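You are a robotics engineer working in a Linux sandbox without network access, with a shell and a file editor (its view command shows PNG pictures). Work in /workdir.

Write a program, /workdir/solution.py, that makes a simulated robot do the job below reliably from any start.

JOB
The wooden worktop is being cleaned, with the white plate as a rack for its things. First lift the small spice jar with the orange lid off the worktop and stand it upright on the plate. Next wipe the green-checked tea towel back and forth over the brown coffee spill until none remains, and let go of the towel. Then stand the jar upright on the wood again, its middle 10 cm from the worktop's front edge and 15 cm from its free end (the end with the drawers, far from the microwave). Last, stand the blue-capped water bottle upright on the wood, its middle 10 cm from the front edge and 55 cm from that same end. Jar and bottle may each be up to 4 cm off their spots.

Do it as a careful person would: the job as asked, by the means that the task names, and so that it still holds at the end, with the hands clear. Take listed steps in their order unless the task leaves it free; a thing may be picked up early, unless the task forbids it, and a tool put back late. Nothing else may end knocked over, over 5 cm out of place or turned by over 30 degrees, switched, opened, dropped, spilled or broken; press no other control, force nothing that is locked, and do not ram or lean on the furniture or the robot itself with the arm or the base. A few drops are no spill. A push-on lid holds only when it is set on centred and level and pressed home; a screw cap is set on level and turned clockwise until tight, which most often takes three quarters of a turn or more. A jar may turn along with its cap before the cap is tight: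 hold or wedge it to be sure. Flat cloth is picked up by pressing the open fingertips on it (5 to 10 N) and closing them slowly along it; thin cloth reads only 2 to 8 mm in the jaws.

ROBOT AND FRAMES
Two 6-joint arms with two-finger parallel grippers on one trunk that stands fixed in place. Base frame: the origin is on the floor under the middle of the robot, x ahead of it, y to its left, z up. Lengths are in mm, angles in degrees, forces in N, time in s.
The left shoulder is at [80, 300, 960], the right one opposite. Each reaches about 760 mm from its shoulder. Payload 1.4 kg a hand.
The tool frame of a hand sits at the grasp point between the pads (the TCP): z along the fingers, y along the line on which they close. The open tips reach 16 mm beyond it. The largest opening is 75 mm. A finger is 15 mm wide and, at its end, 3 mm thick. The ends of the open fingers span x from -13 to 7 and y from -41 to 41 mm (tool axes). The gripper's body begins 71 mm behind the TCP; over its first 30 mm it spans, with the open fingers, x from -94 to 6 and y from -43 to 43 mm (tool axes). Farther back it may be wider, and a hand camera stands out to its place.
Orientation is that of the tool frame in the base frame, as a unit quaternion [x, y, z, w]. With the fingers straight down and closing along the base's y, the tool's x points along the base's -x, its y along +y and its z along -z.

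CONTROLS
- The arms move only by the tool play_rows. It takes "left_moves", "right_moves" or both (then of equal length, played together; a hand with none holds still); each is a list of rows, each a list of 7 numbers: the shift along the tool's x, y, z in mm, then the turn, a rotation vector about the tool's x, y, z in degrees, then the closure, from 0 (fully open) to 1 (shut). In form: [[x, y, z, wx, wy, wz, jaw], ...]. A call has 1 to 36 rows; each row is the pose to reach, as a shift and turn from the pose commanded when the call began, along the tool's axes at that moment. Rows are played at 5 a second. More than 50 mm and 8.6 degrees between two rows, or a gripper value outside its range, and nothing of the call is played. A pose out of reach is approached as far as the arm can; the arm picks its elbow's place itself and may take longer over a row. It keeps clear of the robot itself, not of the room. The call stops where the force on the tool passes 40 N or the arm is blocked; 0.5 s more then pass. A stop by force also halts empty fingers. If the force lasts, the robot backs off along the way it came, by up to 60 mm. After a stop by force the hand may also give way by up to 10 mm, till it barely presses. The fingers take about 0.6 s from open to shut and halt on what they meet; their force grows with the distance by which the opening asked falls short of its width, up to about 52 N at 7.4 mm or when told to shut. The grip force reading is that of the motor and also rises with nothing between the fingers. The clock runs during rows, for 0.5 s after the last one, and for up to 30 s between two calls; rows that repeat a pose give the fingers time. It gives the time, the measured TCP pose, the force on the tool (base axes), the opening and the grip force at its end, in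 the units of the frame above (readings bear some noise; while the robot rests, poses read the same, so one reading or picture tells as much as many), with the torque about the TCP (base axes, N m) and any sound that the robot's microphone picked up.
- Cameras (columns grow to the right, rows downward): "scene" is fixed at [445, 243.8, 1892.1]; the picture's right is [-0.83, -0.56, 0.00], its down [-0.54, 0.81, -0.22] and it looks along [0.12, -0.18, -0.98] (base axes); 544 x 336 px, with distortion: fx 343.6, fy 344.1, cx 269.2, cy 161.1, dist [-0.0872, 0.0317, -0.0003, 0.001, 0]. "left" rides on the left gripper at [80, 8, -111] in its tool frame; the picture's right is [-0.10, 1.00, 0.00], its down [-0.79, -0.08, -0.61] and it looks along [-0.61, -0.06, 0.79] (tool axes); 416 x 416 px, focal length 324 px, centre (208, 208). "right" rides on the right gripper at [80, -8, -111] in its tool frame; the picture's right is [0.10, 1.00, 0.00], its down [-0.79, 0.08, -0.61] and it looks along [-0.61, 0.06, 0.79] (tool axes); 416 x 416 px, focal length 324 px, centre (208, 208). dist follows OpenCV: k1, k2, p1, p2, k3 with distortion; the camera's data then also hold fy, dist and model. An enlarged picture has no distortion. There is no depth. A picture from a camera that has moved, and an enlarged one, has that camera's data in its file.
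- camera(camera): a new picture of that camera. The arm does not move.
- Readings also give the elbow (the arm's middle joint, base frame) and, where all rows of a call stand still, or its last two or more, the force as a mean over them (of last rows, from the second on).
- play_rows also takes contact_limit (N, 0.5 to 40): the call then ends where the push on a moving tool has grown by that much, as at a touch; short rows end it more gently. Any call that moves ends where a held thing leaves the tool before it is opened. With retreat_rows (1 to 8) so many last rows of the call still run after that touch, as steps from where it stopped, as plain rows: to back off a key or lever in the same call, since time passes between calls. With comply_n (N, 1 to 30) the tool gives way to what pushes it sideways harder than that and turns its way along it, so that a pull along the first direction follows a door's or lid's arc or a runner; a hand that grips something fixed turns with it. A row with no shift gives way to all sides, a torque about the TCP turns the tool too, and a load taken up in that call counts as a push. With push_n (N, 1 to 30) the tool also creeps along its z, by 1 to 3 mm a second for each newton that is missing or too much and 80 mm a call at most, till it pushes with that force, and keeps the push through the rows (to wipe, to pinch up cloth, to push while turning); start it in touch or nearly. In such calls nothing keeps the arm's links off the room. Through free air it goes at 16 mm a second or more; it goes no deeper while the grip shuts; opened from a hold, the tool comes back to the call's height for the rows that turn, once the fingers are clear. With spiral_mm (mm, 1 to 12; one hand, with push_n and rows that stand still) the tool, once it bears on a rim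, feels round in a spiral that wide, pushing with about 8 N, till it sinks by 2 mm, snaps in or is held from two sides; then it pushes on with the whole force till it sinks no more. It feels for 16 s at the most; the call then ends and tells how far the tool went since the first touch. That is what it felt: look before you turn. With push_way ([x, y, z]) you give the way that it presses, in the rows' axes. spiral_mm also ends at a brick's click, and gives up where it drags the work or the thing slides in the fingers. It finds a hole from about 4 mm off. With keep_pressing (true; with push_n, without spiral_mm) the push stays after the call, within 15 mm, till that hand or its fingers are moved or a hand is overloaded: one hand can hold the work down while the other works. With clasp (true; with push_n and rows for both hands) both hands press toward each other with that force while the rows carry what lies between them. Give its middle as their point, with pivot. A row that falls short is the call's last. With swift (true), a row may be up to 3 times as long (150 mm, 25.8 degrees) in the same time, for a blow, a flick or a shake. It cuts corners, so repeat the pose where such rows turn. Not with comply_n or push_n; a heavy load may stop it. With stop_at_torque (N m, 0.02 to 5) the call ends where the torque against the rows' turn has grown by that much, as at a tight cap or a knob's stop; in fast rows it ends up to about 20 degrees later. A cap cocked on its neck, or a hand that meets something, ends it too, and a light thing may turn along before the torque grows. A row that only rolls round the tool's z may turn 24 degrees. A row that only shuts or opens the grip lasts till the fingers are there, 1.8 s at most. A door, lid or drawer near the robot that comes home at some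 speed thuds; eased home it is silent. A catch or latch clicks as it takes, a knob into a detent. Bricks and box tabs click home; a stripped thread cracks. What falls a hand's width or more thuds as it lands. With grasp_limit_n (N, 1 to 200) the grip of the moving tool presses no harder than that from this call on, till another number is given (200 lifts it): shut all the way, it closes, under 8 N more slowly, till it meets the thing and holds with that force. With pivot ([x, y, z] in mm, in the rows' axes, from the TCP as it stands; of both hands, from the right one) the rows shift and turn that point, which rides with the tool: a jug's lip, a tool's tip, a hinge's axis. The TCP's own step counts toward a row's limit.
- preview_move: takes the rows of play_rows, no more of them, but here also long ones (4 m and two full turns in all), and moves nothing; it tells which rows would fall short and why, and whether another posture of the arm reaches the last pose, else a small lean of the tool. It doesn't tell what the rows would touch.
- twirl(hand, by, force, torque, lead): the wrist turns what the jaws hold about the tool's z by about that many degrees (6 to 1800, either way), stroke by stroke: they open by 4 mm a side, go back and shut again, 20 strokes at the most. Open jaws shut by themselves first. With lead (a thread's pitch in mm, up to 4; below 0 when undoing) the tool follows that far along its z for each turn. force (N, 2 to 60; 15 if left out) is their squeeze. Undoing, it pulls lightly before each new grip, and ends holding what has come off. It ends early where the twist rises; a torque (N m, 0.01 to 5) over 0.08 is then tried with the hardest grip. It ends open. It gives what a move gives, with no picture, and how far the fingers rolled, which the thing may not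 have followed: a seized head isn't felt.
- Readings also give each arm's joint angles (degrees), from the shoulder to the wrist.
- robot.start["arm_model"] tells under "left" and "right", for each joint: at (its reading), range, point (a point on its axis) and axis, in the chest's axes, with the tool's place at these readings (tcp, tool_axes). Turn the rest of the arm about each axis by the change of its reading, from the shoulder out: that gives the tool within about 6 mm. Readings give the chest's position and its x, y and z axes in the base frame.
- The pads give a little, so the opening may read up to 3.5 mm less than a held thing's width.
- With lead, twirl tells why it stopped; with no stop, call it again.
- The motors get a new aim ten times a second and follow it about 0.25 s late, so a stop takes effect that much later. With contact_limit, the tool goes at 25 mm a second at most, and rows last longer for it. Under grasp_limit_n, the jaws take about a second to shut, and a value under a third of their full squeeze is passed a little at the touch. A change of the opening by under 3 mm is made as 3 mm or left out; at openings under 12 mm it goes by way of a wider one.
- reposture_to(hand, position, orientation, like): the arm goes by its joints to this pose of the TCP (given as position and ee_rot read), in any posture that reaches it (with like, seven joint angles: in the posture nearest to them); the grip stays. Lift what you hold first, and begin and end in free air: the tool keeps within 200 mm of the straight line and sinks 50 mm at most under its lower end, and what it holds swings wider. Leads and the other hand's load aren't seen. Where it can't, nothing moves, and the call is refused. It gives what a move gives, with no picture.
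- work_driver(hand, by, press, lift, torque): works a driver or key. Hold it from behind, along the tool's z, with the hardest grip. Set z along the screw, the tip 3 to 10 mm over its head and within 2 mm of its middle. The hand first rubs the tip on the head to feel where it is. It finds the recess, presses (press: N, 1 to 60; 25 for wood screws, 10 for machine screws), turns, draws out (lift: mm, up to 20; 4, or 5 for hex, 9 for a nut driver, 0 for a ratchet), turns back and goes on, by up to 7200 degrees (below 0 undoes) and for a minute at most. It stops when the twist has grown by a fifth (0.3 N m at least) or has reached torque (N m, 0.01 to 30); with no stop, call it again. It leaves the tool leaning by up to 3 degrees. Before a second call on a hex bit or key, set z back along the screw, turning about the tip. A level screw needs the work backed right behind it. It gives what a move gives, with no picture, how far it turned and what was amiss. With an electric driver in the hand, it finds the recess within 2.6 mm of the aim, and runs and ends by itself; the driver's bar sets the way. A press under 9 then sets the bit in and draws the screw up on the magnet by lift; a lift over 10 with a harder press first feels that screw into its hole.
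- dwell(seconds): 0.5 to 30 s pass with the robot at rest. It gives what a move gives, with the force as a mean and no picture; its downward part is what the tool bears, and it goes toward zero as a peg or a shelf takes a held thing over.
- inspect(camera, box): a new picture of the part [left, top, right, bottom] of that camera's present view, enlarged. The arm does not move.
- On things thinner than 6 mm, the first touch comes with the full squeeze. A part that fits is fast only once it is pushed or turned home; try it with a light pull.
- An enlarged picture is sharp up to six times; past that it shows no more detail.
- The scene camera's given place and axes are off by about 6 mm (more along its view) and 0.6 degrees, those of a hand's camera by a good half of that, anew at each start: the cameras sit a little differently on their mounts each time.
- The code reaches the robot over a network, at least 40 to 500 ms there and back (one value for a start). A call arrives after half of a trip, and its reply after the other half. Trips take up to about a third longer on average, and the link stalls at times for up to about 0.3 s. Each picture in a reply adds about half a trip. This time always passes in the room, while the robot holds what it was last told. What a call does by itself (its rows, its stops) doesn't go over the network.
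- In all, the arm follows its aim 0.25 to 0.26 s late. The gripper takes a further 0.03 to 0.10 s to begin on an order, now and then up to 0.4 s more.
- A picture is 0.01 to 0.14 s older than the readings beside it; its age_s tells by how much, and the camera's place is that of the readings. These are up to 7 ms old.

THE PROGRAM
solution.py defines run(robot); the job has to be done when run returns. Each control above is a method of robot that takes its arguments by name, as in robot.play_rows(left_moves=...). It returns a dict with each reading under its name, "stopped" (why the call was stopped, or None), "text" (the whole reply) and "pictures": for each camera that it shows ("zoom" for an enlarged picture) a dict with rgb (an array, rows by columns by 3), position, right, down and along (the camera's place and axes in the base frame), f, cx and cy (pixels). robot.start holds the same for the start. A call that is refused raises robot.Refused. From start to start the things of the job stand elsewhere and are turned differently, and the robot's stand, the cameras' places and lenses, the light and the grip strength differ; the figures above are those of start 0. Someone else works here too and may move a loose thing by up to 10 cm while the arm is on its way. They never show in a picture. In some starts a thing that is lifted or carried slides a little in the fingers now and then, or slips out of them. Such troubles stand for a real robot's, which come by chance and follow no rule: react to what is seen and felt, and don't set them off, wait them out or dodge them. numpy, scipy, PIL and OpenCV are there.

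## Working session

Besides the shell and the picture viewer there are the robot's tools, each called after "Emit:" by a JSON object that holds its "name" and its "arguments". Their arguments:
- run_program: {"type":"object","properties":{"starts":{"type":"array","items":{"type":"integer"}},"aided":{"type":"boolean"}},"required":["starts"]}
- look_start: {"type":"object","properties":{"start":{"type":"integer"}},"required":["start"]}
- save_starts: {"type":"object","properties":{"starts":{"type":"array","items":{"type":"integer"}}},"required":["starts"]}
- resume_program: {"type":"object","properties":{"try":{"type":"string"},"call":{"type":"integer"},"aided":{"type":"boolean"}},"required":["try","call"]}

Start 0 reads:
time: 0.0
left_position: [397.4, 300.2, 885.1]
left_ee_rot: [0.003, 1.0, 0.004, 0.0]
left_force: [0.0, -0.8, -0.4]
left_moment: [0.0, -0.01, -0.02]
left_gripper_width: 75.0
left_grip_force: 0.0
left_joint angles: [0.2, 26.7, 0.0, 93.2, 60.0, 90.5, -0.2]
left_elbow: [199.1, 299.0, 1195.9]
right_position: [398.1, -302.7, 884.5]
right_ee_rot: [0.0, 1.0, -0.003, 0.003]
right_force: [-0.9, -0.2, -0.3]
right_moment: [-0.03, 0.0, -0.01]
right_gripper_width: 75.0
right_grip_force: 0.1
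right_joint angles: [-0.2, 26.7, 0.0, 93.3, 59.6, 90.3, -0.3]
right_elbow: [199.2, -301.0, 1196.1]
chest position: [0.1, -0.1, 960.2]
chest axes: [[1.0, 0.0, 0.0], [0.0, 1.0, 0.0], [0.0, 0.0, 1.0]]
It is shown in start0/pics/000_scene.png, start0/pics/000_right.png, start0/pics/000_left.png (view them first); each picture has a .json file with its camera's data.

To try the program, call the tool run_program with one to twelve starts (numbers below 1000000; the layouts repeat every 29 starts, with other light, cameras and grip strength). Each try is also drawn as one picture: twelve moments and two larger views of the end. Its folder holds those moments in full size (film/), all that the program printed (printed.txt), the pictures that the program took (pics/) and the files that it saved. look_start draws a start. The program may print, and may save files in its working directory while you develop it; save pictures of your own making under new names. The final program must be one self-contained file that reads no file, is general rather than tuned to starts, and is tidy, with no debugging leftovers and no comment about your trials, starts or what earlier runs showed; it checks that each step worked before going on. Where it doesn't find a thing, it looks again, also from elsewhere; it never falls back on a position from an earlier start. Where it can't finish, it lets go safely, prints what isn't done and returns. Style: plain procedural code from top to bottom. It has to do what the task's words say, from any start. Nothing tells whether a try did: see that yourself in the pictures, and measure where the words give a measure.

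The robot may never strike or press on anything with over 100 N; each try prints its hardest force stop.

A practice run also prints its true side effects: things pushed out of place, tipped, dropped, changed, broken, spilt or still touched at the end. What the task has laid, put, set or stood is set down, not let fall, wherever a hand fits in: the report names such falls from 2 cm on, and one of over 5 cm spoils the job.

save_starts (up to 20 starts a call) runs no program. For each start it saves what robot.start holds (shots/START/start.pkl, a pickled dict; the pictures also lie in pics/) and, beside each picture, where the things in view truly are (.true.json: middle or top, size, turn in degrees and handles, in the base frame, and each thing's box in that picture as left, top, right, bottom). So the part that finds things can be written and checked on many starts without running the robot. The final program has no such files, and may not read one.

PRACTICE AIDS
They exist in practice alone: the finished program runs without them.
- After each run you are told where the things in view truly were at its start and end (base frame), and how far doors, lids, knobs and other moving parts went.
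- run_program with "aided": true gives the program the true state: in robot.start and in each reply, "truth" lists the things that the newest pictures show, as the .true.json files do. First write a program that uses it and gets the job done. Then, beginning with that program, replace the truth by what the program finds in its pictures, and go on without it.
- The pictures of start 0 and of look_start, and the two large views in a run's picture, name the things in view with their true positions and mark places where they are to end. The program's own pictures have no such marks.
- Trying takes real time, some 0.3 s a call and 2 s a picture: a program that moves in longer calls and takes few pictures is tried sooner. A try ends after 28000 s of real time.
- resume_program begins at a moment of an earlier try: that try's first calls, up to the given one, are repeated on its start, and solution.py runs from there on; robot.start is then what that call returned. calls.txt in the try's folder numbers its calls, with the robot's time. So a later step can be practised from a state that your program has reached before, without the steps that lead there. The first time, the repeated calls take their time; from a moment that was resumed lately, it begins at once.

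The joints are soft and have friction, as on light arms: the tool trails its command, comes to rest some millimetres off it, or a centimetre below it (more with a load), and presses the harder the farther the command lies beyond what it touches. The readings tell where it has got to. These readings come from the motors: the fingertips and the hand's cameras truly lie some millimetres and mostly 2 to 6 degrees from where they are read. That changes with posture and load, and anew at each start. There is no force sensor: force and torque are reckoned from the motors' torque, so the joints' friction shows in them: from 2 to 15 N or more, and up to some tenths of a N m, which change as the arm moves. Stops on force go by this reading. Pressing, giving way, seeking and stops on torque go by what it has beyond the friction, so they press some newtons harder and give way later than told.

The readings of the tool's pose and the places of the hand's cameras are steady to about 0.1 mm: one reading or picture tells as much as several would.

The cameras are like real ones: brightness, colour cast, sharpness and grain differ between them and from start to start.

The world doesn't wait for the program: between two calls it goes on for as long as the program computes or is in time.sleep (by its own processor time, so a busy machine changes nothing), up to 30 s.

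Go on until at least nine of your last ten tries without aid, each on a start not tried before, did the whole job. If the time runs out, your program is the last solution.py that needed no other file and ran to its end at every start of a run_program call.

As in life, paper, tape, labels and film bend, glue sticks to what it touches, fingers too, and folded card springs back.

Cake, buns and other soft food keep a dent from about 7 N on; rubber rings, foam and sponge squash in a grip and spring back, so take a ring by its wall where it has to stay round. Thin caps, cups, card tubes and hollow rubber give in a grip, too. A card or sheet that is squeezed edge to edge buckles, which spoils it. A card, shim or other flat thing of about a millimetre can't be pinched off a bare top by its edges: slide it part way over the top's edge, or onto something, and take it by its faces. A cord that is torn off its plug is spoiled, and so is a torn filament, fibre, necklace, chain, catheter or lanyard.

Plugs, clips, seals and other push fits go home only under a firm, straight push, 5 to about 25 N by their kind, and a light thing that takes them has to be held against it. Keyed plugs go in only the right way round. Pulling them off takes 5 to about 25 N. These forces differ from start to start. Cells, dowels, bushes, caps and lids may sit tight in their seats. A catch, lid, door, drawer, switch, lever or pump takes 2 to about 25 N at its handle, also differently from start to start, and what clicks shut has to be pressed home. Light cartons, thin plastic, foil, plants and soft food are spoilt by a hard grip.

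```bash
cd /workdir; ls -laR . | head -50; cat start0/pics/*.json; nproc; python3 -c "import cv2, scipy, numpy; print(cv2.__version__, scipy.__version__, numpy.__version__)"
```

```text
.:
total 16
drwxr-xr-x  4 agent agent 4096 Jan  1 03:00 .
drwxr-xr-x 22 root  root  4096 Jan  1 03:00 ..
drwxr-xr-x  2 agent agent 4096 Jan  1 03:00 pics
drwxr-xr-x  3 agent agent 4096 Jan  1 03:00 start0

./pics:
total 8
drwxr-xr-x 2 agent agent 4096 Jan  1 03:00 .
drwxr-xr-x 4 agent agent 4096 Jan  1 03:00 ..

./start0:
total 12
drwxr-xr-x 3 agent agent 4096 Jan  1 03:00 .
drwxr-xr-x 4 agent agent 4096 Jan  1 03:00 ..
drwxr-xr-x 2 agent agent 4096 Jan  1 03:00 pics

./start0/pics:
total 692
drwxr-xr-x 2 agent agent   4096 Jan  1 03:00 .
drwxr-xr-x 3 agent agent   4096 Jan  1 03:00 ..
-rw-r--r-- 1 agent agent    194 Jan  1  1970 000_left.json
-rw-r--r-- 1 agent agent 192109 Jan  1  1970 000_left.png
-rw-r--r-- 1 agent agent    196 Jan  1  1970 000_right.json
-rw-r--r-- 1 agent agent 213928 Jan  1  1970 000_right.png
-rw-r--r-- 1 agent agent    273 Jan  1  1970 000_scene.json
-rw-r--r-- 1 agent agent 275136 Jan  1  1970 000_scene.png
{"position": [316.8, 307.6, 996.7], "right": [0.1045, 0.9944, 0.0089], "down": [0.7861, -0.088, 0.6119], "along": [0.6093, -0.057, -0.7909], "f": 323.6, "cx": 208.0, "cy": 208.0, "age_s": 0.107}{"position": [317.9, -308.5, 994.0], "right": [-0.0985, 0.9951, -0.0058], "down": [0.7839, 0.0812, 0.6155], "along": [0.613, 0.0562, -0.7881], "f": 323.6, "cx": 208.0, "cy": 208.0, "age_s": 0.122}{"position": [445.0, 243.8, 1892.1], "right": [-0.831, -0.5562, 0.0], "down": [-0.5431, 0.8114, -0.216], "along": [0.1202, -0.1795, -0.9764], "f": 343.6, "cx": 269.2, "cy": 161.1, "fy": 344.1, "dist": [-0.0872, 0.0317, -0.0003, 0.001, 0], "model": "radial", "age_s": 0.101}2
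4.12.0 1.16.1 2.3.5
```

View /workdir/start0/pics/000_scene.png

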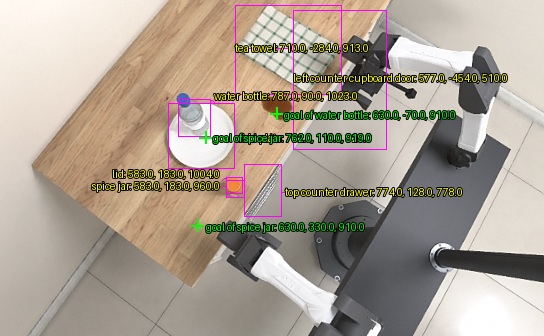

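View /workdir/start0/pics/000_left.png

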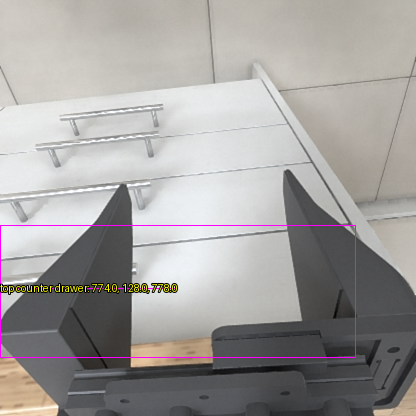

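View /workdir/start0/pics/000_right.png

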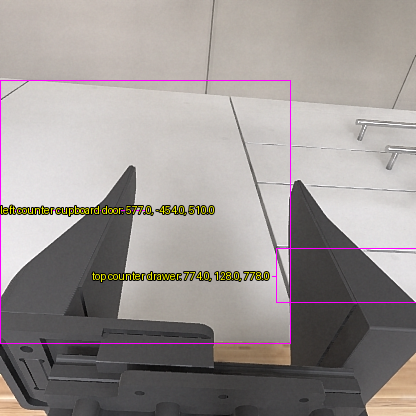

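Emit:
{"name": "save_starts", "arguments": {"starts": [0,1,2,3,4,5,6,7,8,9,10,11,12,13,14,15,16,17,18,19]}}

```text
shots/0: start.pkl, pics/000_scene.true.json, pics/000_right.true.json, pics/000_left.true.json
shots/1: start.pkl, pics/000_scene.true.json, pics/000_right.true.json, pics/000_left.true.json
shots/2: start.pkl, pics/000_scene.true.json, pics/000_right.true.json, pics/000_left.true.json
shots/3: start.pkl, pics/000_scene.true.json, pics/000_right.true.json, pics/000_left.true.json
shots/4: start.pkl, pics/000_scene.true.json, pics/000_right.true.json, pics/000_left.true.json
shots/5: start.pkl, pics/000_scene.true.json, pics/000_right.true.json, pics/000_left.true.json
shots/6: start.pkl, pics/000_scene.true.json, pics/000_right.true.json, pics/000_left.true.json
shots/7: start.pkl, pics/000_scene.true.json, pics/000_right.true.json, pics/000_left.true.json
shots/8: start.pkl, pics/000_scene.true.json, pics/000_right.true.json, pics/000_left.true.json
shots/9: start.pkl, pics/000_scene.true.json, pics/000_right.true.json, pics/000_left.true.json
shots/10: start.pkl, pics/000_scene.true.json, pics/000_right.true.json, pics/000_left.true.json
shots/11: start.pkl, pics/000_scene.true.json, pics/000_right.true.json, pics/000_left.true.json
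shots/12: start.pkl, pics/000_scene.true.json, pics/000_right.true.json, pics/000_left.true.json
shots/13: start.pkl, pics/000_scene.true.json, pics/000_right.true.json, pics/000_left.true.json
shots/14: start.pkl, pics/000_scene.true.json, pics/000_right.true.json, pics/000_left.true.json
shots/15: start.pkl, pics/000_scene.true.json, pics/000_right.true.json, pics/000_left.true.json
shots/16: start.pkl, pics/000_scene.true.json, pics/000_right.true.json, pics/000_left.true.json
shots/17: start.pkl, pics/000_scene.true.json, pics/000_right.true.json, pics/000_left.true.json
shots/18: start.pkl, pics/000_scene.true.json, pics/000_right.true.json, pics/000_left.true.json
shots/19: start.pkl, pics/000_scene.true.json, pics/000_right.true.json, pics/000_left.true.json
```

Emit:
{"name": "look_start", "arguments": {"start": 1}}

```text
time: 0.0
left_position: [399.8, 300.2, 886.1]
left_ee_rot: [0.004, 1.0, 0.004, 0.005]
left_force: [-0.3, 0.1, -0.2]
left_moment: [0.02, -0.01, 0.0]
left_gripper_width: 74.9
left_grip_force: 0.1
left_joint angles: [0.3, 26.7, 0.0, 93.0, 59.7, 90.5, -0.3]
left_elbow: [197.9, 299.0, 1196.0]
right_position: [397.8, -299.9, 885.0]
right_ee_rot: [-0.001, 1.0, 0.003, 0.002]
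right_force: [0.1, -0.1, -0.1]
right_moment: [-0.03, -0.01, -0.02]
right_gripper_width: 74.9
right_grip_force: 0.0
right_joint angles: [-0.1, 26.7, 0.0, 93.2, 59.8, 89.7, -0.2]
right_elbow: [199.0, -300.1, 1195.9]
chest position: [0.1, -0.2, 960.0]
chest axes: [[1.0, 0.0, 0.0], [0.0, 1.0, 0.0], [0.0, 0.0, 1.0]]
pictures: runs/002_start1/pics/000_scene.png, runs/002_start1/pics/000_right.png, runs/002_start1/pics/000_left.png
```

```bash
cd /workdir; ls . runs shots shots/0 shots/0/pics; cat shots/0/pics/000_scene.true.json; python3 -c "
import pickle
d=pickle.load(open('shots/0/start.pkl','rb'))
for k,v in d.items():
    if k=='pictures':
        for c,p in v.items(): print(c,{a:(b if a!='rgb' else b.shape) for a,b in p.items()})
    else: print(k,repr(v))
"
```

```text
.:
pics
runs
shots
start0

runs:
002_start1

shots:
0
1
10
11
12
13
14
15
16
17
18
19
2
3
4
5
6
7
8
9

shots/0:
pics
start.pkl

shots/0/pics:
000_left.json
000_left.png
000_left.true.json
000_right.json
000_right.png
000_right.true.json
000_scene.json
000_scene.png
000_scene.true.json
{"time_s": 0.0, "things": [{"name": "spice jar", "centre": [583.0, 183.0, 960.0], "size": [43.0, 43.0, 100.0], "yaw": 92.0, "tilt": 0, "foot_top_z": [910.0, 1010.0], "box": [226, 180, 244, 197]}, {"name": "side plate", "centre": [762.0, 110.0, 920.0], "size": [200.0, 197.0, 20.0], "yaw": 0.0, "tilt": 0, "foot_top_z": [910.0, 930.0], "box": [168, 103, 234, 168]}, {"name": "tea towel", "centre": [710.0, -284.0, 913.0], "corners": [[851.0, -184.0, 911.0], [573.0, -185.0, 911.0], [569.0, -386.0, 911.0], [848.0, -383.0, 911.0]], "top_z": 924.0, "own_corners": [[569.0, -386.0, 911.0], [575.0, -384.0, 913.0], [575.0, -384.0, 915.0], [571.0, -377.0, 917.0]], "lies_open": 0.26, "box": [235, 5, 341, 94]}, {"name": "counter worktop",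 "top": [838.0, -370.0, 910.0], "size": [1692.0, 596.0], "yaw": -90.0}, {"name": "water bottle", "centre": [787.0, 90.0, 1023.0], "size": [64.0, 64.0, 213.0], "yaw": 0.0, "tilt": 0, "foot_top_z": [916.0, 1129.0], "box": [178, 99, 210, 136]}, {"name": "lid", "centre": [583.0, 183.0, 1004.0], "size": [39.0, 39.0, 18.0], "yaw": 92.0, "tilt": 0, "foot_top_z": [995.0, 1013.0], "box": [226, 177, 242, 193]}, {"name": "top counter drawer", "centre": [774.0, 128.0, 778.0], "handles": [[530.0, 128.0, 796.0]], "moves": "slides", "axis": [-1.0, 0.0, 0.0], "now": 0.0, "shut_open": [0.0, 475.0], "box": [244, 164, 281, 216]}, {"name": "left counter cupboard door", "centre": [577.0, -454.0, 510.0], "handles": [[530.0, -656.0, 746.0]], "moves": "turns", "axis": [0.0, 0.0, -1.0], "pivot": [568.0, -206.0, 509.0], "now": 0.0, "shut_open": [0.0, 94.0], "box": [293, 10, 386, 149]}]}stopped None
text 'time: 0.0\nleft_position: [397.4, 300.2, 885.1]\nleft_ee_rot: [0.003, 1.0, 0.004, 0.0]\nleft_force: [0.0, -0.8, -0.4]\nleft_moment: [0.0, -0.01, -0.02]\nleft_gripper_width: 75.0\nleft_grip_force: 0.0\nleft_joint angles: [0.2, 26.7, 0.0, 93.2, 60.0, 90.5, -0.2]\nleft_elbow: [199.1, 299.0, 1195.9]\nright_position: [398.1, -302.7, 884.5]\nright_ee_rot: [0.0, 1.0, -0.003, 0.003]\nright_force: [-0.9, -0.2, -0.3]\nright_moment: [-0.03, 0.0, -0.01]\nright_gripper_width: 75.0\nright_grip_force: 0.1\nright_joint angles: [-0.2, 26.7, 0.0, 93.3, 59.6, 90.3, -0.3]\nright_elbow: [199.2, -301.0, 1196.1]\nchest position: [0.1, -0.1, 960.2]\nchest axes: [[1.0, 0.0, 0.0], [0.0, 1.0, 0.0], [0.0, 0.0, 1.0]]'
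time 0.0
left_position [397.4, 300.2, 885.1]
left_ee_rot [0.003, 1.0, 0.004, 0.0]
left_force [0.0, -0.8, -0.4]
left_moment [0.0, -0.01, -0.02]
left_gripper_width 75.0
left_grip_force 0.0
left_joint angles [0.2, 26.7, 0.0, 93.2, 60.0, 90.5, -0.2]
left_elbow [199.1, 299.0, 1195.9]
right_position [398.1, -302.7, 884.5]
right_ee_rot [0.0, 1.0, -0.003, 0.003]
right_force [-0.9, -0.2, -0.3]
right_moment [-0.03, 0.0, -0.01]
right_gripper_width 75.0
right_grip_force 0.1
right_joint angles [-0.2, 26.7, 0.0, 93.3, 59.6, 90.3, -0.3]
right_elbow [199.2, -301.0, 1196.1]
chest position [0.1, -0.1, 960.2]
chest axes [[1.0, 0.0, 0.0], [0.0, 1.0, 0.0], [0.0, 0.0, 1.0]]
scene {'position': array([ 445. ,  243.8, 1892.1]), 'right': array([-0.831 , -0.5562,  0.    ]), 'down': array([-0.5431,  0.8114, -0.216 ]), 'along': array([ 0.1202, -0.1795, -0.9764]), 'f': 343.6, 'cx': 269.2, 'cy': 161.1, 'fy': 344.1, 'dist': array([-0.0872,  0.0317, -0.0003,  0.001 ,  0.    ]), 'model': 'radial', 'age_s': 0.101, 'rgb': (336, 544, 3)}
right {'position': array([ 317.9, -308.5,  994. ]), 'right': array([-0.0985,  0.9951, -0.0058]), 'down': array([0.7839, 0.0812, 0.6155]), 'along': array([ 0.613 ,  0.0562, -0.7881]), 'f': 323.6, 'cx': 208.0, 'cy': 208.0, 'age_s': 0.122, 'rgb': (416, 416, 3)}
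left {'position': array([316.8, 307.6, 996.7]), 'right': array([0.1045, 0.9944, 0.0089]), 'down': array([ 0.7861, -0.088 ,  0.6119]), 'along': array([ 0.6093, -0.057 , -0.7909]), 'f': 323.6, 'cx': 208.0, 'cy': 208.0, 'age_s': 0.107, 'rgb': (416, 416, 3)}
arm_model {'left': {'at': [0.23, 26.73, 0.0, 93.21, 60.01, 90.47, -0.2], 'range': [[-148.0, 173.0], [-88.0, 118.0], [0.0, 0.0], [2.0, 175.0], [-88.0, 88.0], [2.0, 178.0], [-118.0, 118.0]], 'point': [[60.0, 300.0, -40.9], [80.0, 299.9, 0.0], [80.0, 299.9, 0.0], [198.8, 299.4, 235.8], [441.0, 298.4, 165.5], [480.6, 298.3, 91.5], [441.1, 298.7, 56.2]], 'axis': [[0.0, 0.0, -1.0], [0.0041, 1.0, 0.0], [0.0, 0.0, 0.0], [0.0041, 1.0, 0.0], [0.0041, 1.0, 0.0], [1.0, -0.0041, 0.0008], [-0.0009, -0.0082, 1.0]], 'slides': [False, False, False, False, False, False, False], 'tcp': [397.2, 300.2, -74.8], 'tool_axes': [[-1.0, 0.0075, -0.0008], [0.0075, 0.9999, 0.0082], [0.0009, 0.0082, -1.0]]}, 'right': {'at': [-0.25, 26.74, 0.0, 93.33, 59.62, 90.32, -0.28], 'range': [[-148.0, 173.0], [-88.0, 118.0], [0.0, 0.0], [2.0, 175.0], [-88.0, 88.0], [2.0, 178.0], [-118.0, 118.0]], 'point': [[60.0, -300.0, -40.9], [80.0, -300.1, 0.0], [80.0, -300.1, 0.0], [198.8, -300.6, 235.8], [440.9, -301.6, 164.9], [480.8, -301.8, 91.1], [441.5, -301.8, 55.6]], 'axis': [[0.0, 0.0, 1.0], [0.0043, 1.0, 0.0], [0.0, 0.0, 0.0], [0.0043, 1.0, 0.0], [0.0043, 1.0, 0.0], [-1.0, 0.0043, -0.0054], [0.0054, -0.0056, -1.0]], 'slides': [False, False, False, False, False, False, False], 'tcp': [398.2, -302.6, -75.6], 'tool_axes': [[-1.0, -0.0005, -0.0054], [-0.0005, 1.0, -0.0056], [0.0054, -0.0056, -1.0]]}}
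```

View /workdir/runs/002_start1/pics/000_scene.png

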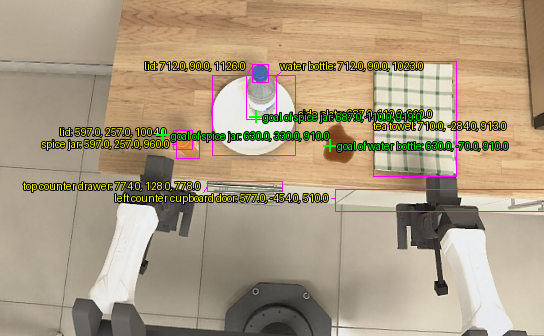

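```bash
cd /workdir; mkdir -p tmp; cat > tmp/mont.py <<'E'
import pickle,json,numpy as np,cv2,sys
ims=[]
for s in range(20):
    d=pickle.load(open(f'shots/{s}/start.pkl','rb'))
    p=d['pictures']['scene']
    im=p['rgb'][:,:,::-1].copy()
    cv2.putText(im,str(s),(5,20),0,0.7,(0,0,255),2)
    ims.append(im)
    t=json.load(open(f'shots/{s}/pics/000_scene.true.json'))
    print(s,p['rgb'].shape,p['position'],p['along'],p['f'])
    for th in t['things']:
        if th['name'] in('lid',): continue
        if 'drawer' in th['name'] or 'door' in th['name']: continue
        print('    ',th['name'],th.get('centre',th.get('top')),th.get('size'),th.get('yaw'),th.get('corners',''),th.get('top_z',''))
for k in range(0,20,9):
    g=ims[k:k+9]
    while len(g)<9: g.append(np.zeros_like(ims[0]))
    cv2.imwrite(f'tmp/m{k}.png',np.vstack([np.hstack(g[i:i+3]) for i in (0,3,6)]))
E
python3 tmp/mont.py
```

```text
0 (336, 544, 3) [ 445.   243.8 1892.1] [ 0.1202 -0.1795 -0.9764] 343.6
     spice jar [583.0, 183.0, 960.0] [43.0, 43.0, 100.0] 92.0  
     side plate [762.0, 110.0, 920.0] [200.0, 197.0, 20.0] 0.0  
     tea towel [710.0, -284.0, 913.0] None None [[851.0, -184.0, 911.0], [573.0, -185.0, 911.0], [569.0, -386.0, 911.0], [848.0, -383.0, 911.0]] 924.0
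     counter worktop [838.0, -370.0, 910.0] [1692.0, 596.0] -90.0  
     water bottle [787.0, 90.0, 1023.0] [64.0, 64.0, 213.0] 0.0  
1 (336, 544, 3) [ 379.4   57.5 1903.5] [ 0.2001  0.013  -0.9797] 428.6
     spice jar [597.0, 257.0, 960.0] [43.0, 43.0, 100.0] 115.0  
     side plate [687.0, 110.0, 920.0] [200.0, 197.0, 20.0] 0.0  
     tea towel [710.0, -284.0, 913.0] None None [[851.0, -184.0, 911.0], [573.0, -185.0, 911.0], [569.0, -386.0, 911.0], [848.0, -383.0, 911.0]] 924.0
     counter worktop [838.0, -370.0, 910.0] [1692.0, 596.0] -90.0  
     water bottle [712.0, 90.0, 1023.0] [64.0, 64.0, 213.0] 0.0  
2 (336, 544, 3) [ 336.2  128.6 1914.4] [ 0.2449 -0.0404 -0.9687] 399.3
     spice jar [605.0, 254.0, 960.0] [43.0, 43.0, 100.0] 102.0  
     side plate [754.0, 160.0, 920.0] [200.0, 197.0, 20.0] 0.0  
     tea towel [660.0, -234.0, 913.0] None None [[801.0, -134.0, 911.0], [523.0, -135.0, 911.0], [519.0, -336.0, 911.0], [798.0, -333.0, 911.0]] 924.0
     counter worktop [788.0, -320.0, 910.0] [1692.0, 596.0] -90.0  
     water bottle [779.0, 140.0, 1023.0] [64.0, 64.0, 213.0] 0.0  
3 (336, 544, 3) [  35.  -645.1 1193.1] [ 0.6782  0.6984 -0.2287] 379.4
     spice jar [553.0, 180.0, 960.0] [43.0, 43.0, 100.0] -97.0  
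     side plate [690.0, 110.0, 920.0] [200.0, 197.0, 20.0] 0.0  
     tea towel [660.0, -284.0, 913.0] None None [[801.0, -184.0, 911.0], [523.0, -185.0, 911.0], [519.0, -386.0, 911.0], [798.0, -383.0, 911.0]] 924.0
     counter worktop [788.0, -370.0, 910.0] [1692.0, 596.0] -90.0  
     water bottle [715.0, 90.0, 1023.0] [64.0, 64.0, 213.0] 0.0  
4 (336, 544, 3) [ 311.2 -151.6 1866.5] [ 0.2548  0.2236 -0.9408] 323.4
     spice jar [563.0, 208.0, 960.0] [43.0, 43.0, 100.0] -38.0  
     side plate [718.0, 110.0, 920.0] [200.0, 197.0, 20.0] 0.0  
     tea towel [710.0, -284.0, 913.0] None None [[851.0, -184.0, 911.0], [573.0, -185.0, 911.0], [569.0, -386.0, 911.0], [848.0, -383.0, 911.0]] 924.0
     counter worktop [838.0, -370.0, 910.0] [1692.0, 596.0] -90.0  
     water bottle [743.0, 90.0, 1023.0] [64.0, 64.0, 213.0] 0.0  
5 (336, 544, 3) [ 196.6  106.9 1866.5] [ 0.3585 -0.0154 -0.9334] 428.6
     spice jar [560.0, 302.0, 960.0] [43.0, 43.0, 100.0] 31.0  
     side plate [553.0, 160.0, 920.0] [200.0, 197.0, 20.0] 0.0  
     tea towel [660.0, -234.0, 913.0] None None [[801.0, -134.0, 911.0], [523.0, -135.0, 911.0], [519.0, -336.0, 911.0], [798.0, -333.0, 911.0]] 924.0
     counter worktop [788.0, -320.0, 910.0] [1692.0, 596.0] -90.0  
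     water bottle [578.0, 140.0, 1023.0] [64.0, 64.0, 213.0] 0.0  
6 (336, 544, 3) [ 441.3 -266.6 1886.9] [ 0.1391  0.3821 -0.9136] 349.7
     spice jar [688.0, 253.0, 960.0] [43.0, 43.0, 100.0] 20.0  
     side plate [774.0, 110.0, 920.0] [200.0, 197.0, 20.0] 0.0  
     tea towel [710.0, -284.0, 913.0] None None [[851.0, -184.0, 911.0], [573.0, -185.0, 911.0], [569.0, -386.0, 911.0], [848.0, -383.0, 911.0]] 924.0
     counter worktop [838.0, -370.0, 910.0] [1692.0, 596.0] -90.0  
     water bottle [799.0, 90.0, 1023.0] [64.0, 64.0, 213.0] 0.0  
7 (336, 544, 3) [ 124.4 1021.7 1554.2] [ 0.3893 -0.7996 -0.4573] 428.6
     spice jar [552.0, 214.0, 960.0] [43.0, 43.0, 100.0] -98.0  
     side plate [722.0, 110.0, 920.0] [200.0, 197.0, 20.0] 0.0  
     tea towel [710.0, -284.0, 913.0] None None [[851.0, -184.0, 911.0], [573.0, -185.0, 911.0], [569.0, -386.0, 911.0], [848.0, -383.0, 911.0]] 924.0
     counter worktop [838.0, -370.0, 910.0] [1692.0, 596.0] -90.0  
     water bottle [747.0, 90.0, 1023.0] [64.0, 64.0, 213.0] 0.0  
8 (336, 544, 3) [ 694.5  294.5 1891.8] [-0.1829 -0.2373 -0.9541] 370.1
     spice jar [611.0, 223.0, 960.0] [43.0, 43.0, 100.0] 85.0  
     side plate [747.0, 110.0, 920.0] [200.0, 197.0, 20.0] 0.0  
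     tea towel [710.0, -284.0, 913.0] None None [[851.0, -184.0, 911.0], [573.0, -185.0, 911.0], [569.0, -386.0, 911.0], [848.0, -383.0, 911.0]] 924.0
     counter worktop [838.0, -370.0, 910.0] [1692.0, 596.0] -90.0  
     water bottle [772.0, 90.0, 1023.0] [64.0, 64.0, 213.0] 0.0  
9 (336, 544, 3) [ 635.3  -93.2 1944.9] [-0.0669  0.1587 -0.9851] 316.8
     spice jar [645.0, 263.0, 960.0] [43.0, 43.0, 100.0] 119.0  
     side plate [761.0, 110.0, 920.0] [200.0, 197.0, 20.0] 0.0  
     tea towel [710.0, -284.0, 913.0] None None [[851.0, -184.0, 911.0], [573.0, -185.0, 911.0], [569.0, -386.0, 911.0], [848.0, -383.0, 911.0]] 924.0
     counter worktop [838.0, -370.0, 910.0] [1692.0, 596.0] -90.0  
     water bottle [786.0, 90.0, 1023.0] [64.0, 64.0, 213.0] 0.0  
10 (336, 544, 3) [ 566.1  727.3 1486.4] [-0.0472 -0.8543 -0.5176] 422.0
     spice jar [551.0, 191.0, 960.0] [43.0, 43.0, 100.0] -138.0  
     side plate [722.0, 60.0, 920.0] [200.0, 197.0, 20.0] 0.0  
     tea towel [660.0, -334.0, 913.0] None None [[801.0, -234.0, 911.0], [523.0, -235.0, 911.0], [519.0, -436.0, 911.0], [798.0, -433.0, 911.0]] 924.0
     counter worktop [788.0, -420.0, 910.0] [1692.0, 596.0] -90.0  
     water bottle [747.0, 40.0, 1023.0] [64.0, 64.0, 213.0] 0.0  
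11 (336, 544, 3) [ 404.4  676.5 1573.8] [ 0.1626 -0.7552 -0.635 ] 396.9
     spice jar [578.0, 259.0, 960.0] [43.0, 43.0, 100.0] -125.0  
     side plate [651.0, 110.0, 920.0] [200.0, 197.0, 20.0] 0.0  
     tea towel [660.0, -284.0, 913.0] None None [[801.0, -184.0, 911.0], [523.0, -185.0, 911.0], [519.0, -386.0, 911.0], [798.0, -383.0, 911.0]] 924.0
     counter worktop [788.0, -370.0, 910.0] [1692.0, 596.0] -90.0  
     water bottle [676.0, 90.0, 1023.0] [64.0, 64.0, 213.0] 0.0  
12 (336, 544, 3) [ 387.6 -226.9 1864.7] [ 0.2236  0.3633 -0.9045] 379.4
     spice jar [606.0, 247.0, 960.0] [43.0, 43.0, 100.0] 83.0  
     side plate [608.0, 110.0, 920.0] [200.0, 197.0, 20.0] 0.0  
     tea towel [710.0, -284.0, 913.0] None None [[851.0, -184.0, 911.0], [573.0, -185.0, 911.0], [569.0, -386.0, 911.0], [848.0, -383.0, 911.0]] 924.0
     counter worktop [838.0, -370.0, 910.0] [1692.0, 596.0] -90.0  
     water bottle [633.0, 90.0, 1023.0] [64.0, 64.0, 213.0] 0.0  
13 (336, 544, 3) [ 627.1   -3.7 1922.9] [-0.0763  0.0691 -0.9947] 307.3
     spice jar [555.0, 129.0, 960.0] [43.0, 43.0, 100.0] 141.0  
     side plate [712.0, 60.0, 920.0] [200.0, 197.0, 20.0] 0.0  
     tea towel [710.0, -334.0, 913.0] None None [[851.0, -234.0, 911.0], [573.0, -235.0, 911.0], [569.0, -436.0, 911.0], [848.0, -433.0, 911.0]] 924.0
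     counter worktop [838.0, -420.0, 910.0] [1692.0, 596.0] -90.0  
     water bottle [737.0, 40.0, 1023.0] [64.0, 64.0, 213.0] 0.0  
14 (336, 544, 3) [ 123.8  634.  1541.3] [ 0.4757 -0.6075 -0.6361] 343.1
     spice jar [501.0, 282.0, 960.0] [43.0, 43.0, 100.0] -100.0  
     side plate [693.0, 160.0, 920.0] [200.0, 197.0, 20.0] 0.0  
     tea towel [660.0, -234.0, 913.0] None None [[801.0, -134.0, 911.0], [523.0, -135.0, 911.0], [519.0, -336.0, 911.0], [798.0, -333.0, 911.0]] 924.0
     counter worktop [788.0, -320.0, 910.0] [1692.0, 596.0] -90.0  
     water bottle [718.0, 140.0, 1023.0] [64.0, 64.0, 213.0] 0.0  
15 (336, 544, 3) [ 424.3 -214.5 1888.7] [ 0.1307  0.3848 -0.9137] 347.4
     spice jar [561.0, 309.0, 960.0] [43.0, 43.0, 100.0] -42.0  
     side plate [684.0, 160.0, 920.0] [200.0, 197.0, 20.0] 0.0  
     tea towel [710.0, -234.0, 913.0] None None [[851.0, -134.0, 911.0], [573.0, -135.0, 911.0], [569.0, -336.0, 911.0], [848.0, -333.0, 911.0]] 924.0
     counter worktop [838.0, -320.0, 910.0] [1692.0, 596.0] -90.0  
     water bottle [709.0, 140.0, 1023.0] [64.0, 64.0, 213.0] 0.0  
16 (336, 544, 3) [ 603.5  171.6 1923.2] [-0.0772 -0.1373 -0.9875] 393.0
     spice jar [607.0, 148.0, 960.0] [43.0, 43.0, 100.0] -175.0  
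     side plate [745.0, 60.0, 920.0] [200.0, 197.0, 20.0] 0.0  
     tea towel [710.0, -334.0, 913.0] None None [[851.0, -234.0, 911.0], [573.0, -235.0, 911.0], [569.0, -436.0, 911.0], [848.0, -433.0, 911.0]] 924.0
     counter worktop [838.0, -420.0, 910.0] [1692.0, 596.0] -90.0  
     water bottle [770.0, 40.0, 1023.0] [64.0, 64.0, 213.0] 0.0  
17 (336, 544, 3) [ 471.8 -420.1 2201. ] [ 0.04    0.4132 -0.9098] 428.6
     spice jar [553.0, 300.0, 960.0] [43.0, 43.0, 100.0] 10.0  
     side plate [712.0, 160.0, 920.0] [200.0, 197.0, 20.0] 0.0  
     tea towel [710.0, -234.0, 913.0] None None [[851.0, -134.0, 911.0], [573.0, -135.0, 911.0], [569.0, -336.0, 911.0], [848.0, -333.0, 911.0]] 924.0
     counter worktop [838.0, -320.0, 910.0] [1692.0, 596.0] -90.0  
     water bottle [737.0, 140.0, 1023.0] [64.0, 64.0, 213.0] 0.0  
18 (336, 544, 3) [  61.4 -548.  2030. ] [ 0.3653  0.442  -0.8192] 428.6
     spice jar [623.0, 214.0, 960.0] [43.0, 43.0, 100.0] -54.0  
     side plate [656.0, 60.0, 920.0] [200.0, 197.0, 20.0] 0.0  
     tea towel [660.0, -334.0, 913.0] None None [[801.0, -234.0, 911.0], [523.0, -235.0, 911.0], [519.0, -436.0, 911.0], [798.0, -433.0, 911.0]] 924.0
     counter worktop [788.0, -420.0, 910.0] [1692.0, 596.0] -90.0  
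     water bottle [681.0, 40.0, 1023.0] [64.0, 64.0, 213.0] 0.0  
19 (336, 544, 3) [ 252.7    4.4 1865.3] [ 0.3533  0.0739 -0.9326] 421.4
     spice jar [582.0, 248.0, 960.0] [43.0, 43.0, 100.0] -2.0  
     side plate [713.0, 110.0, 920.0] [200.0, 197.0, 20.0] 0.0  
     tea towel [710.0, -284.0, 913.0] None None [[851.0, -184.0, 911.0], [573.0, -185.0, 911.0], [569.0, -386.0, 911.0], [848.0, -383.0, 911.0]] 924.0
     counter worktop [838.0, -370.0, 910.0] [1692.0, 596.0] -90.0  
     water bottle [738.0, 90.0, 1023.0] [64.0, 64.0, 213.0] 0.0  
```

View /workdir/tmp/m0.png

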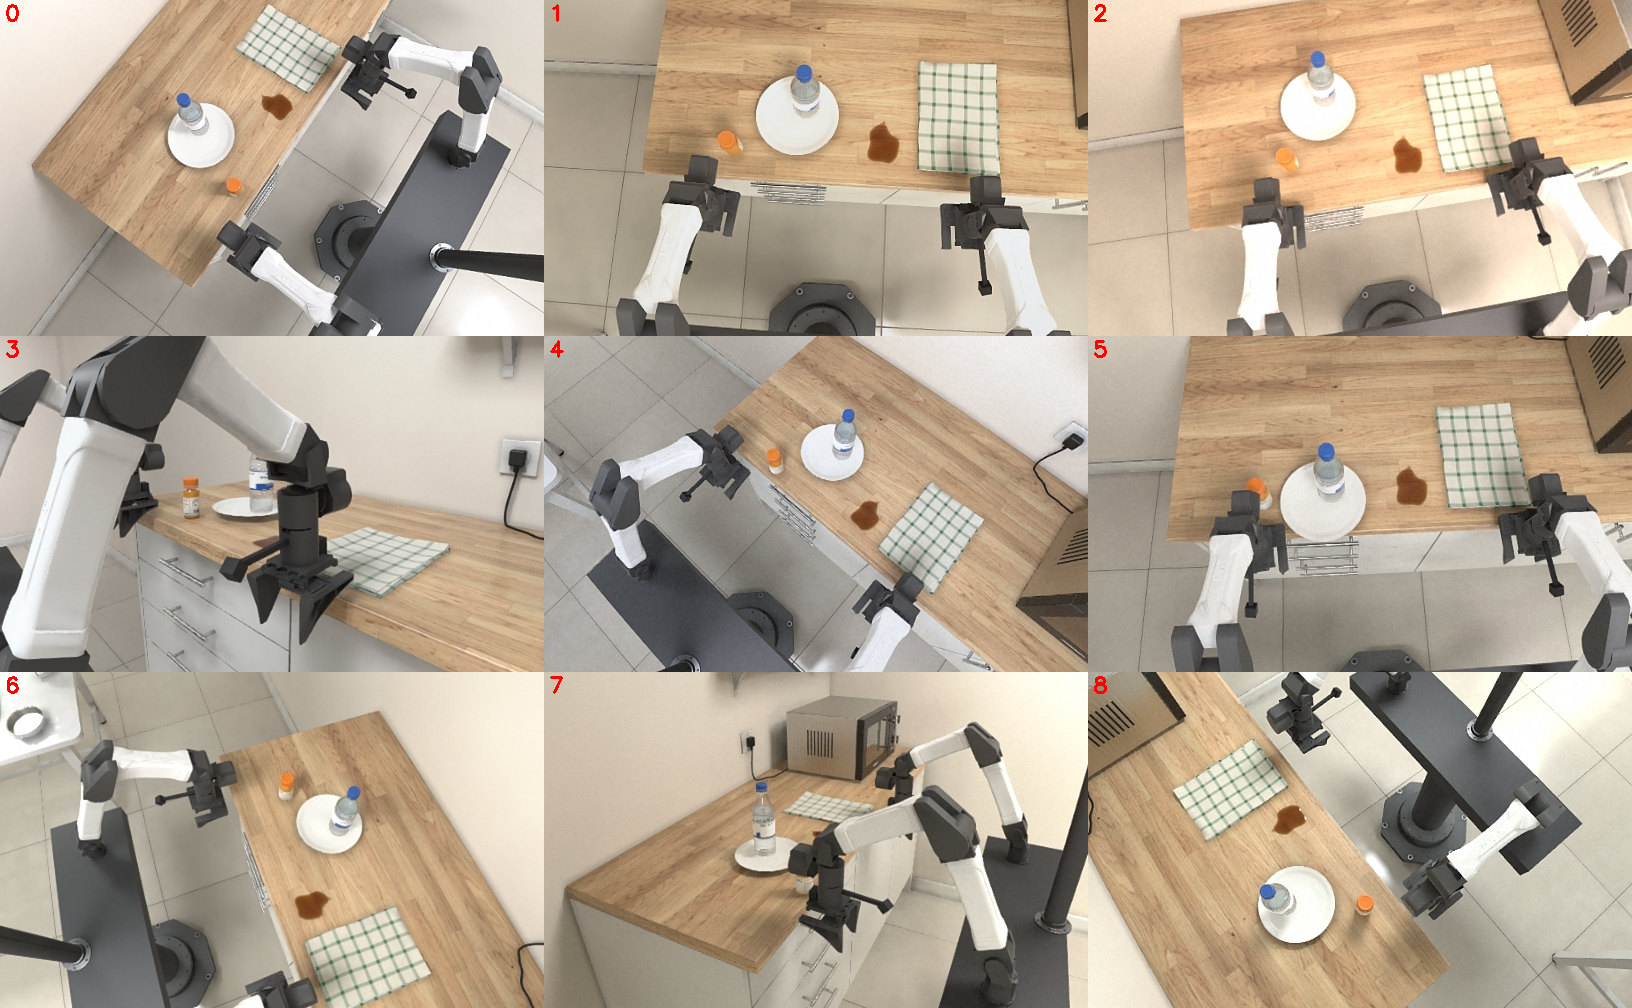

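View /workdir/tmp/m9.png

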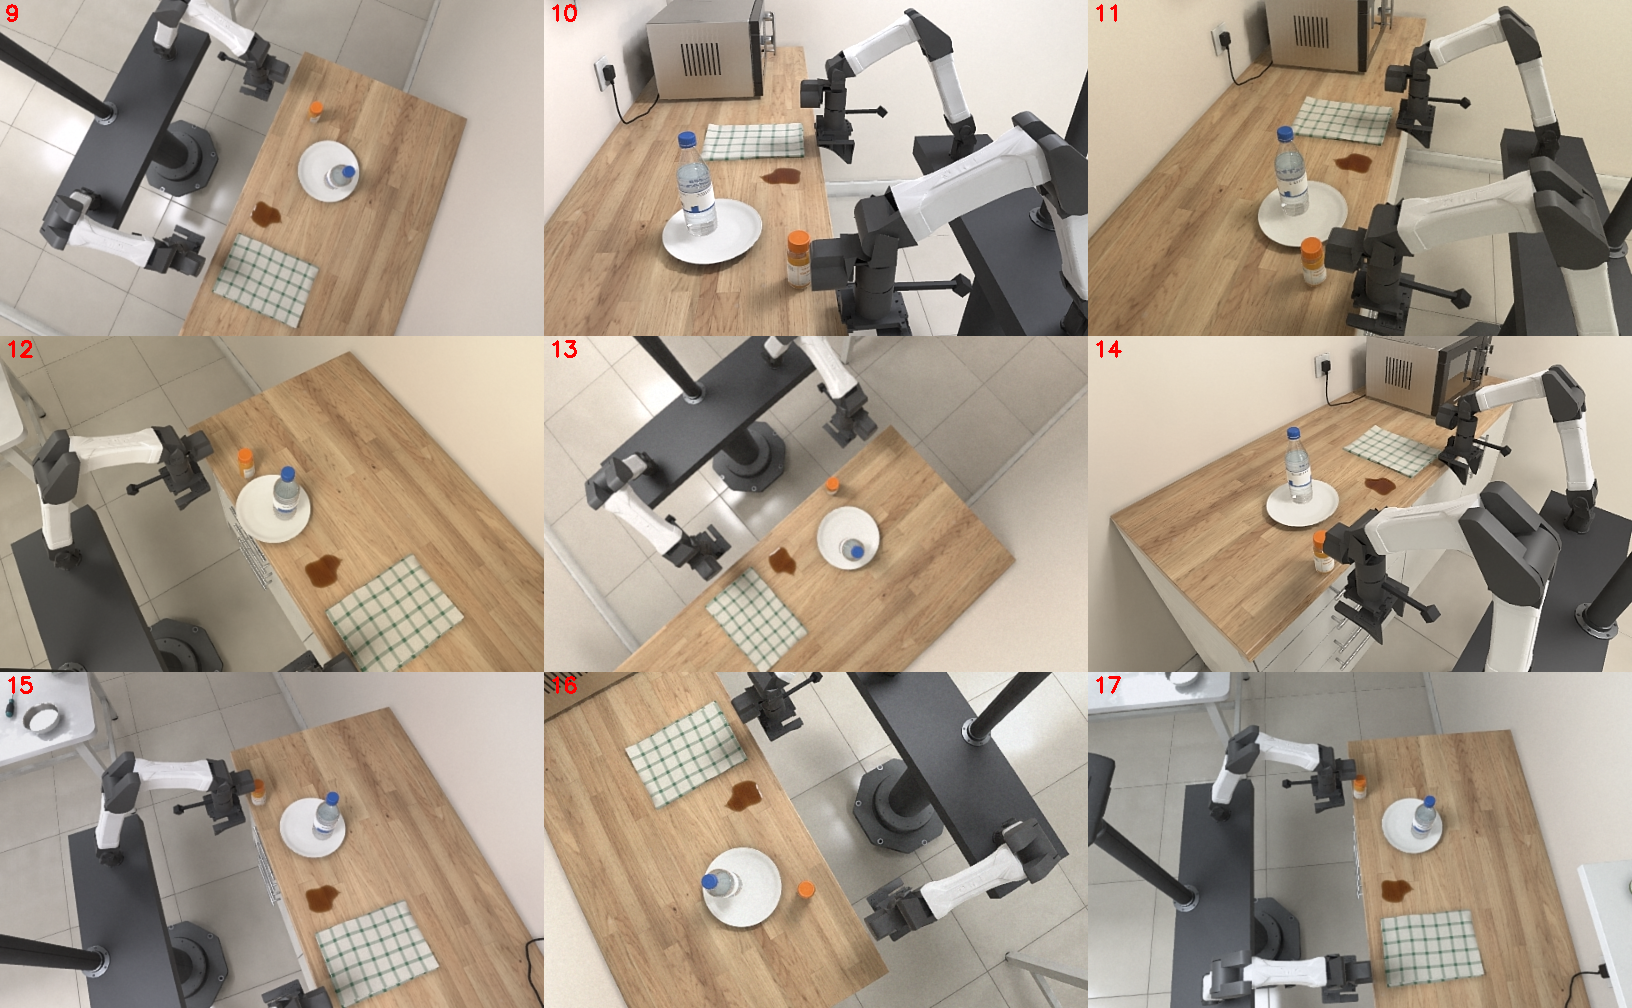

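Emit:
{"name": "save_starts", "arguments": {"starts": [20,21,22,23,24,25,26,27,28,29,30,31,32,33,34,35,36,37,38,39]}}

```text
shots/20: start.pkl, pics/000_scene.true.json, pics/000_right.true.json, pics/000_left.true.json
shots/21: start.pkl, pics/000_scene.true.json, pics/000_right.true.json, pics/000_left.true.json
shots/22: start.pkl, pics/000_scene.true.json, pics/000_right.true.json, pics/000_left.true.json
shots/23: start.pkl, pics/000_scene.true.json, pics/000_right.true.json, pics/000_left.true.json
shots/24: start.pkl, pics/000_scene.true.json, pics/000_right.true.json, pics/000_left.true.json
shots/25: start.pkl, pics/000_scene.true.json, pics/000_right.true.json, pics/000_left.true.json
shots/26: start.pkl, pics/000_scene.true.json, pics/000_right.true.json, pics/000_left.true.json
shots/27: start.pkl, pics/000_scene.true.json, pics/000_right.true.json, pics/000_left.true.json
shots/28: start.pkl, pics/000_scene.true.json, pics/000_right.true.json, pics/000_left.true.json
shots/29: start.pkl, pics/000_scene.true.json, pics/000_right.true.json, pics/000_left.true.json
shots/30: start.pkl, pics/000_scene.true.json, pics/000_right.true.json, pics/000_left.true.json
shots/31: start.pkl, pics/000_scene.true.json, pics/000_right.true.json, pics/000_left.true.json
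shots/32: start.pkl, pics/000_scene.true.json, pics/000_right.true.json, pics/000_left.true.json
shots/33: start.pkl, pics/000_scene.true.json, pics/000_right.true.json, pics/000_left.true.json
shots/34: start.pkl, pics/000_scene.true.json, pics/000_right.true.json, pics/000_left.true.json
shots/35: start.pkl, pics/000_scene.true.json, pics/000_right.true.json, pics/000_left.true.json
shots/36: start.pkl, pics/000_scene.true.json, pics/000_right.true.json, pics/000_left.true.json
shots/37: start.pkl, pics/000_scene.true.json, pics/000_right.true.json, pics/000_left.true.json
shots/38: start.pkl, pics/000_scene.true.json, pics/000_right.true.json, pics/000_left.true.json
shots/39: start.pkl, pics/000_scene.true.json, pics/000_right.true.json, pics/000_left.true.json
```

```bash
cd /workdir; cat > tmp/kin.py <<'E'
import pickle,numpy as np
from scipy.spatial.transform import Rotation as Rot
from scipy.optimize import least_squares
D=pickle.load(open('/workdir/shots/0/start.pkl','rb'))
AM=D['arm_model']; CH=np.array([0,0,960.])
def fk(h,q,pts=False):
    m=AM[h]; R=np.eye(3); t=np.zeros(3); P=[]
    for i in range(7):
        p=np.array(m['point'][i]); a=np.array(m['axis'][i])
        P.append(R@p+t+CH)
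        if np.linalg.norm(a)<.5: continue
        Ri=Rot.from_rotvec(a/np.linalg.norm(a)*np.radians(q[i]-m['at'][i])).as_matrix()
        t=R@(p-Ri@p)+t; R=R@Ri
    T=R@np.array(m['tool_axes']).T
    if pts: return R@np.array(m['tcp'])+t+CH,T,np.array(P)
    return R@np.array(m['tcp'])+t+CH,T
def ori(yaw,pitch,roll=0):
    return (Rot.from_euler('z',yaw,degrees=True)*Rot.from_euler('y',180-pitch,degrees=True)*Rot.from_euler('z',roll,degrees=True)).as_matrix()
def ik(h,p,R,q0=None):
    m=AM[h]; idx=[0,1,3,4,5,6]; rg=np.array(m['range'])[idx]
    q0=np.array(m['at'] if q0 is None else q0,float)
    def f(x):
        q=q0.copy(); q[idx]=x
        pp,RR=fk(h,q)
        return np.r_[pp-p,200*Rot.from_matrix(RR@R.T).as_rotvec()]
    r=least_squares(f,np.clip(q0[idx],rg[:,0]+.1,rg[:,1]-.1),bounds=(rg[:,0],rg[:,1]))
    q=q0.copy(); q[idx]=r.x
    return q,np.linalg.norm(r.fun)
if __name__=='__main__':
    np.set_printoptions(precision=0,suppress=True,linewidth=150)
    for pitch in (-20,0,15,30,45,60,75,90):
        print('pitch',pitch)
        for z in (915,990,1050,1120,1200,1300):
            ok=[]
            for x in range(200,900,10):
                q,e=ik('left',np.array([x,300,z]),ori(0,pitch))
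                if e<2: ok.append(x)
            print('   z',z,(ok[0],ok[-1],len(ok)) if ok else None)
E
python3 tmp/kin.py
```

```text
pitch -20
   z 915 (200, 380, 19)
   z 990 None
   z 1050 None
   z 1120 None
   z 1200 None
   z 1300 None
pitch 0
   z 915 (200, 500, 31)
   z 990 (200, 430, 24)
   z 1050 None
   z 1120 None
   z 1200 None
   z 1300 None
pitch 15
   z 915 (200, 570, 38)
   z 990 (200, 530, 34)
   z 1050 (200, 470, 28)
   z 1120 None
   z 1200 None
   z 1300 None
pitch 30
   z 915 (200, 640, 45)
   z 990 (200, 610, 42)
   z 1050 (200, 570, 38)
   z 1120 (210, 490, 29)
   z 1200 None
   z 1300 None
pitch 45
   z 915 (200, 710, 52)
   z 990 (200, 680, 49)
   z 1050 (200, 640, 45)
   z 1120 (200, 590, 40)
   z 1200 (230, 490, 27)
   z 1300 None
pitch 60
   z 915 (230, 770, 55)
   z 990 (200, 740, 55)
   z 1050 (200, 720, 53)
   z 1120 (200, 670, 48)
   z 1200 (200, 590, 40)
   z 1300 (280, 410, 14)
pitch 75
   z 915 (210, 810, 47)
   z 990 (210, 800, 56)
   z 1050 (210, 780, 58)
   z 1120 (200, 740, 55)
   z 1200 (200, 680, 49)
   z 1300 (200, 560, 37)
pitch 90
   z 915 (490, 830, 35)
   z 990 (360, 830, 48)
   z 1050 (280, 820, 55)
   z 1120 (220, 790, 58)
   z 1200 (200, 750, 56)
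   z 1300 (200, 660, 47)
```

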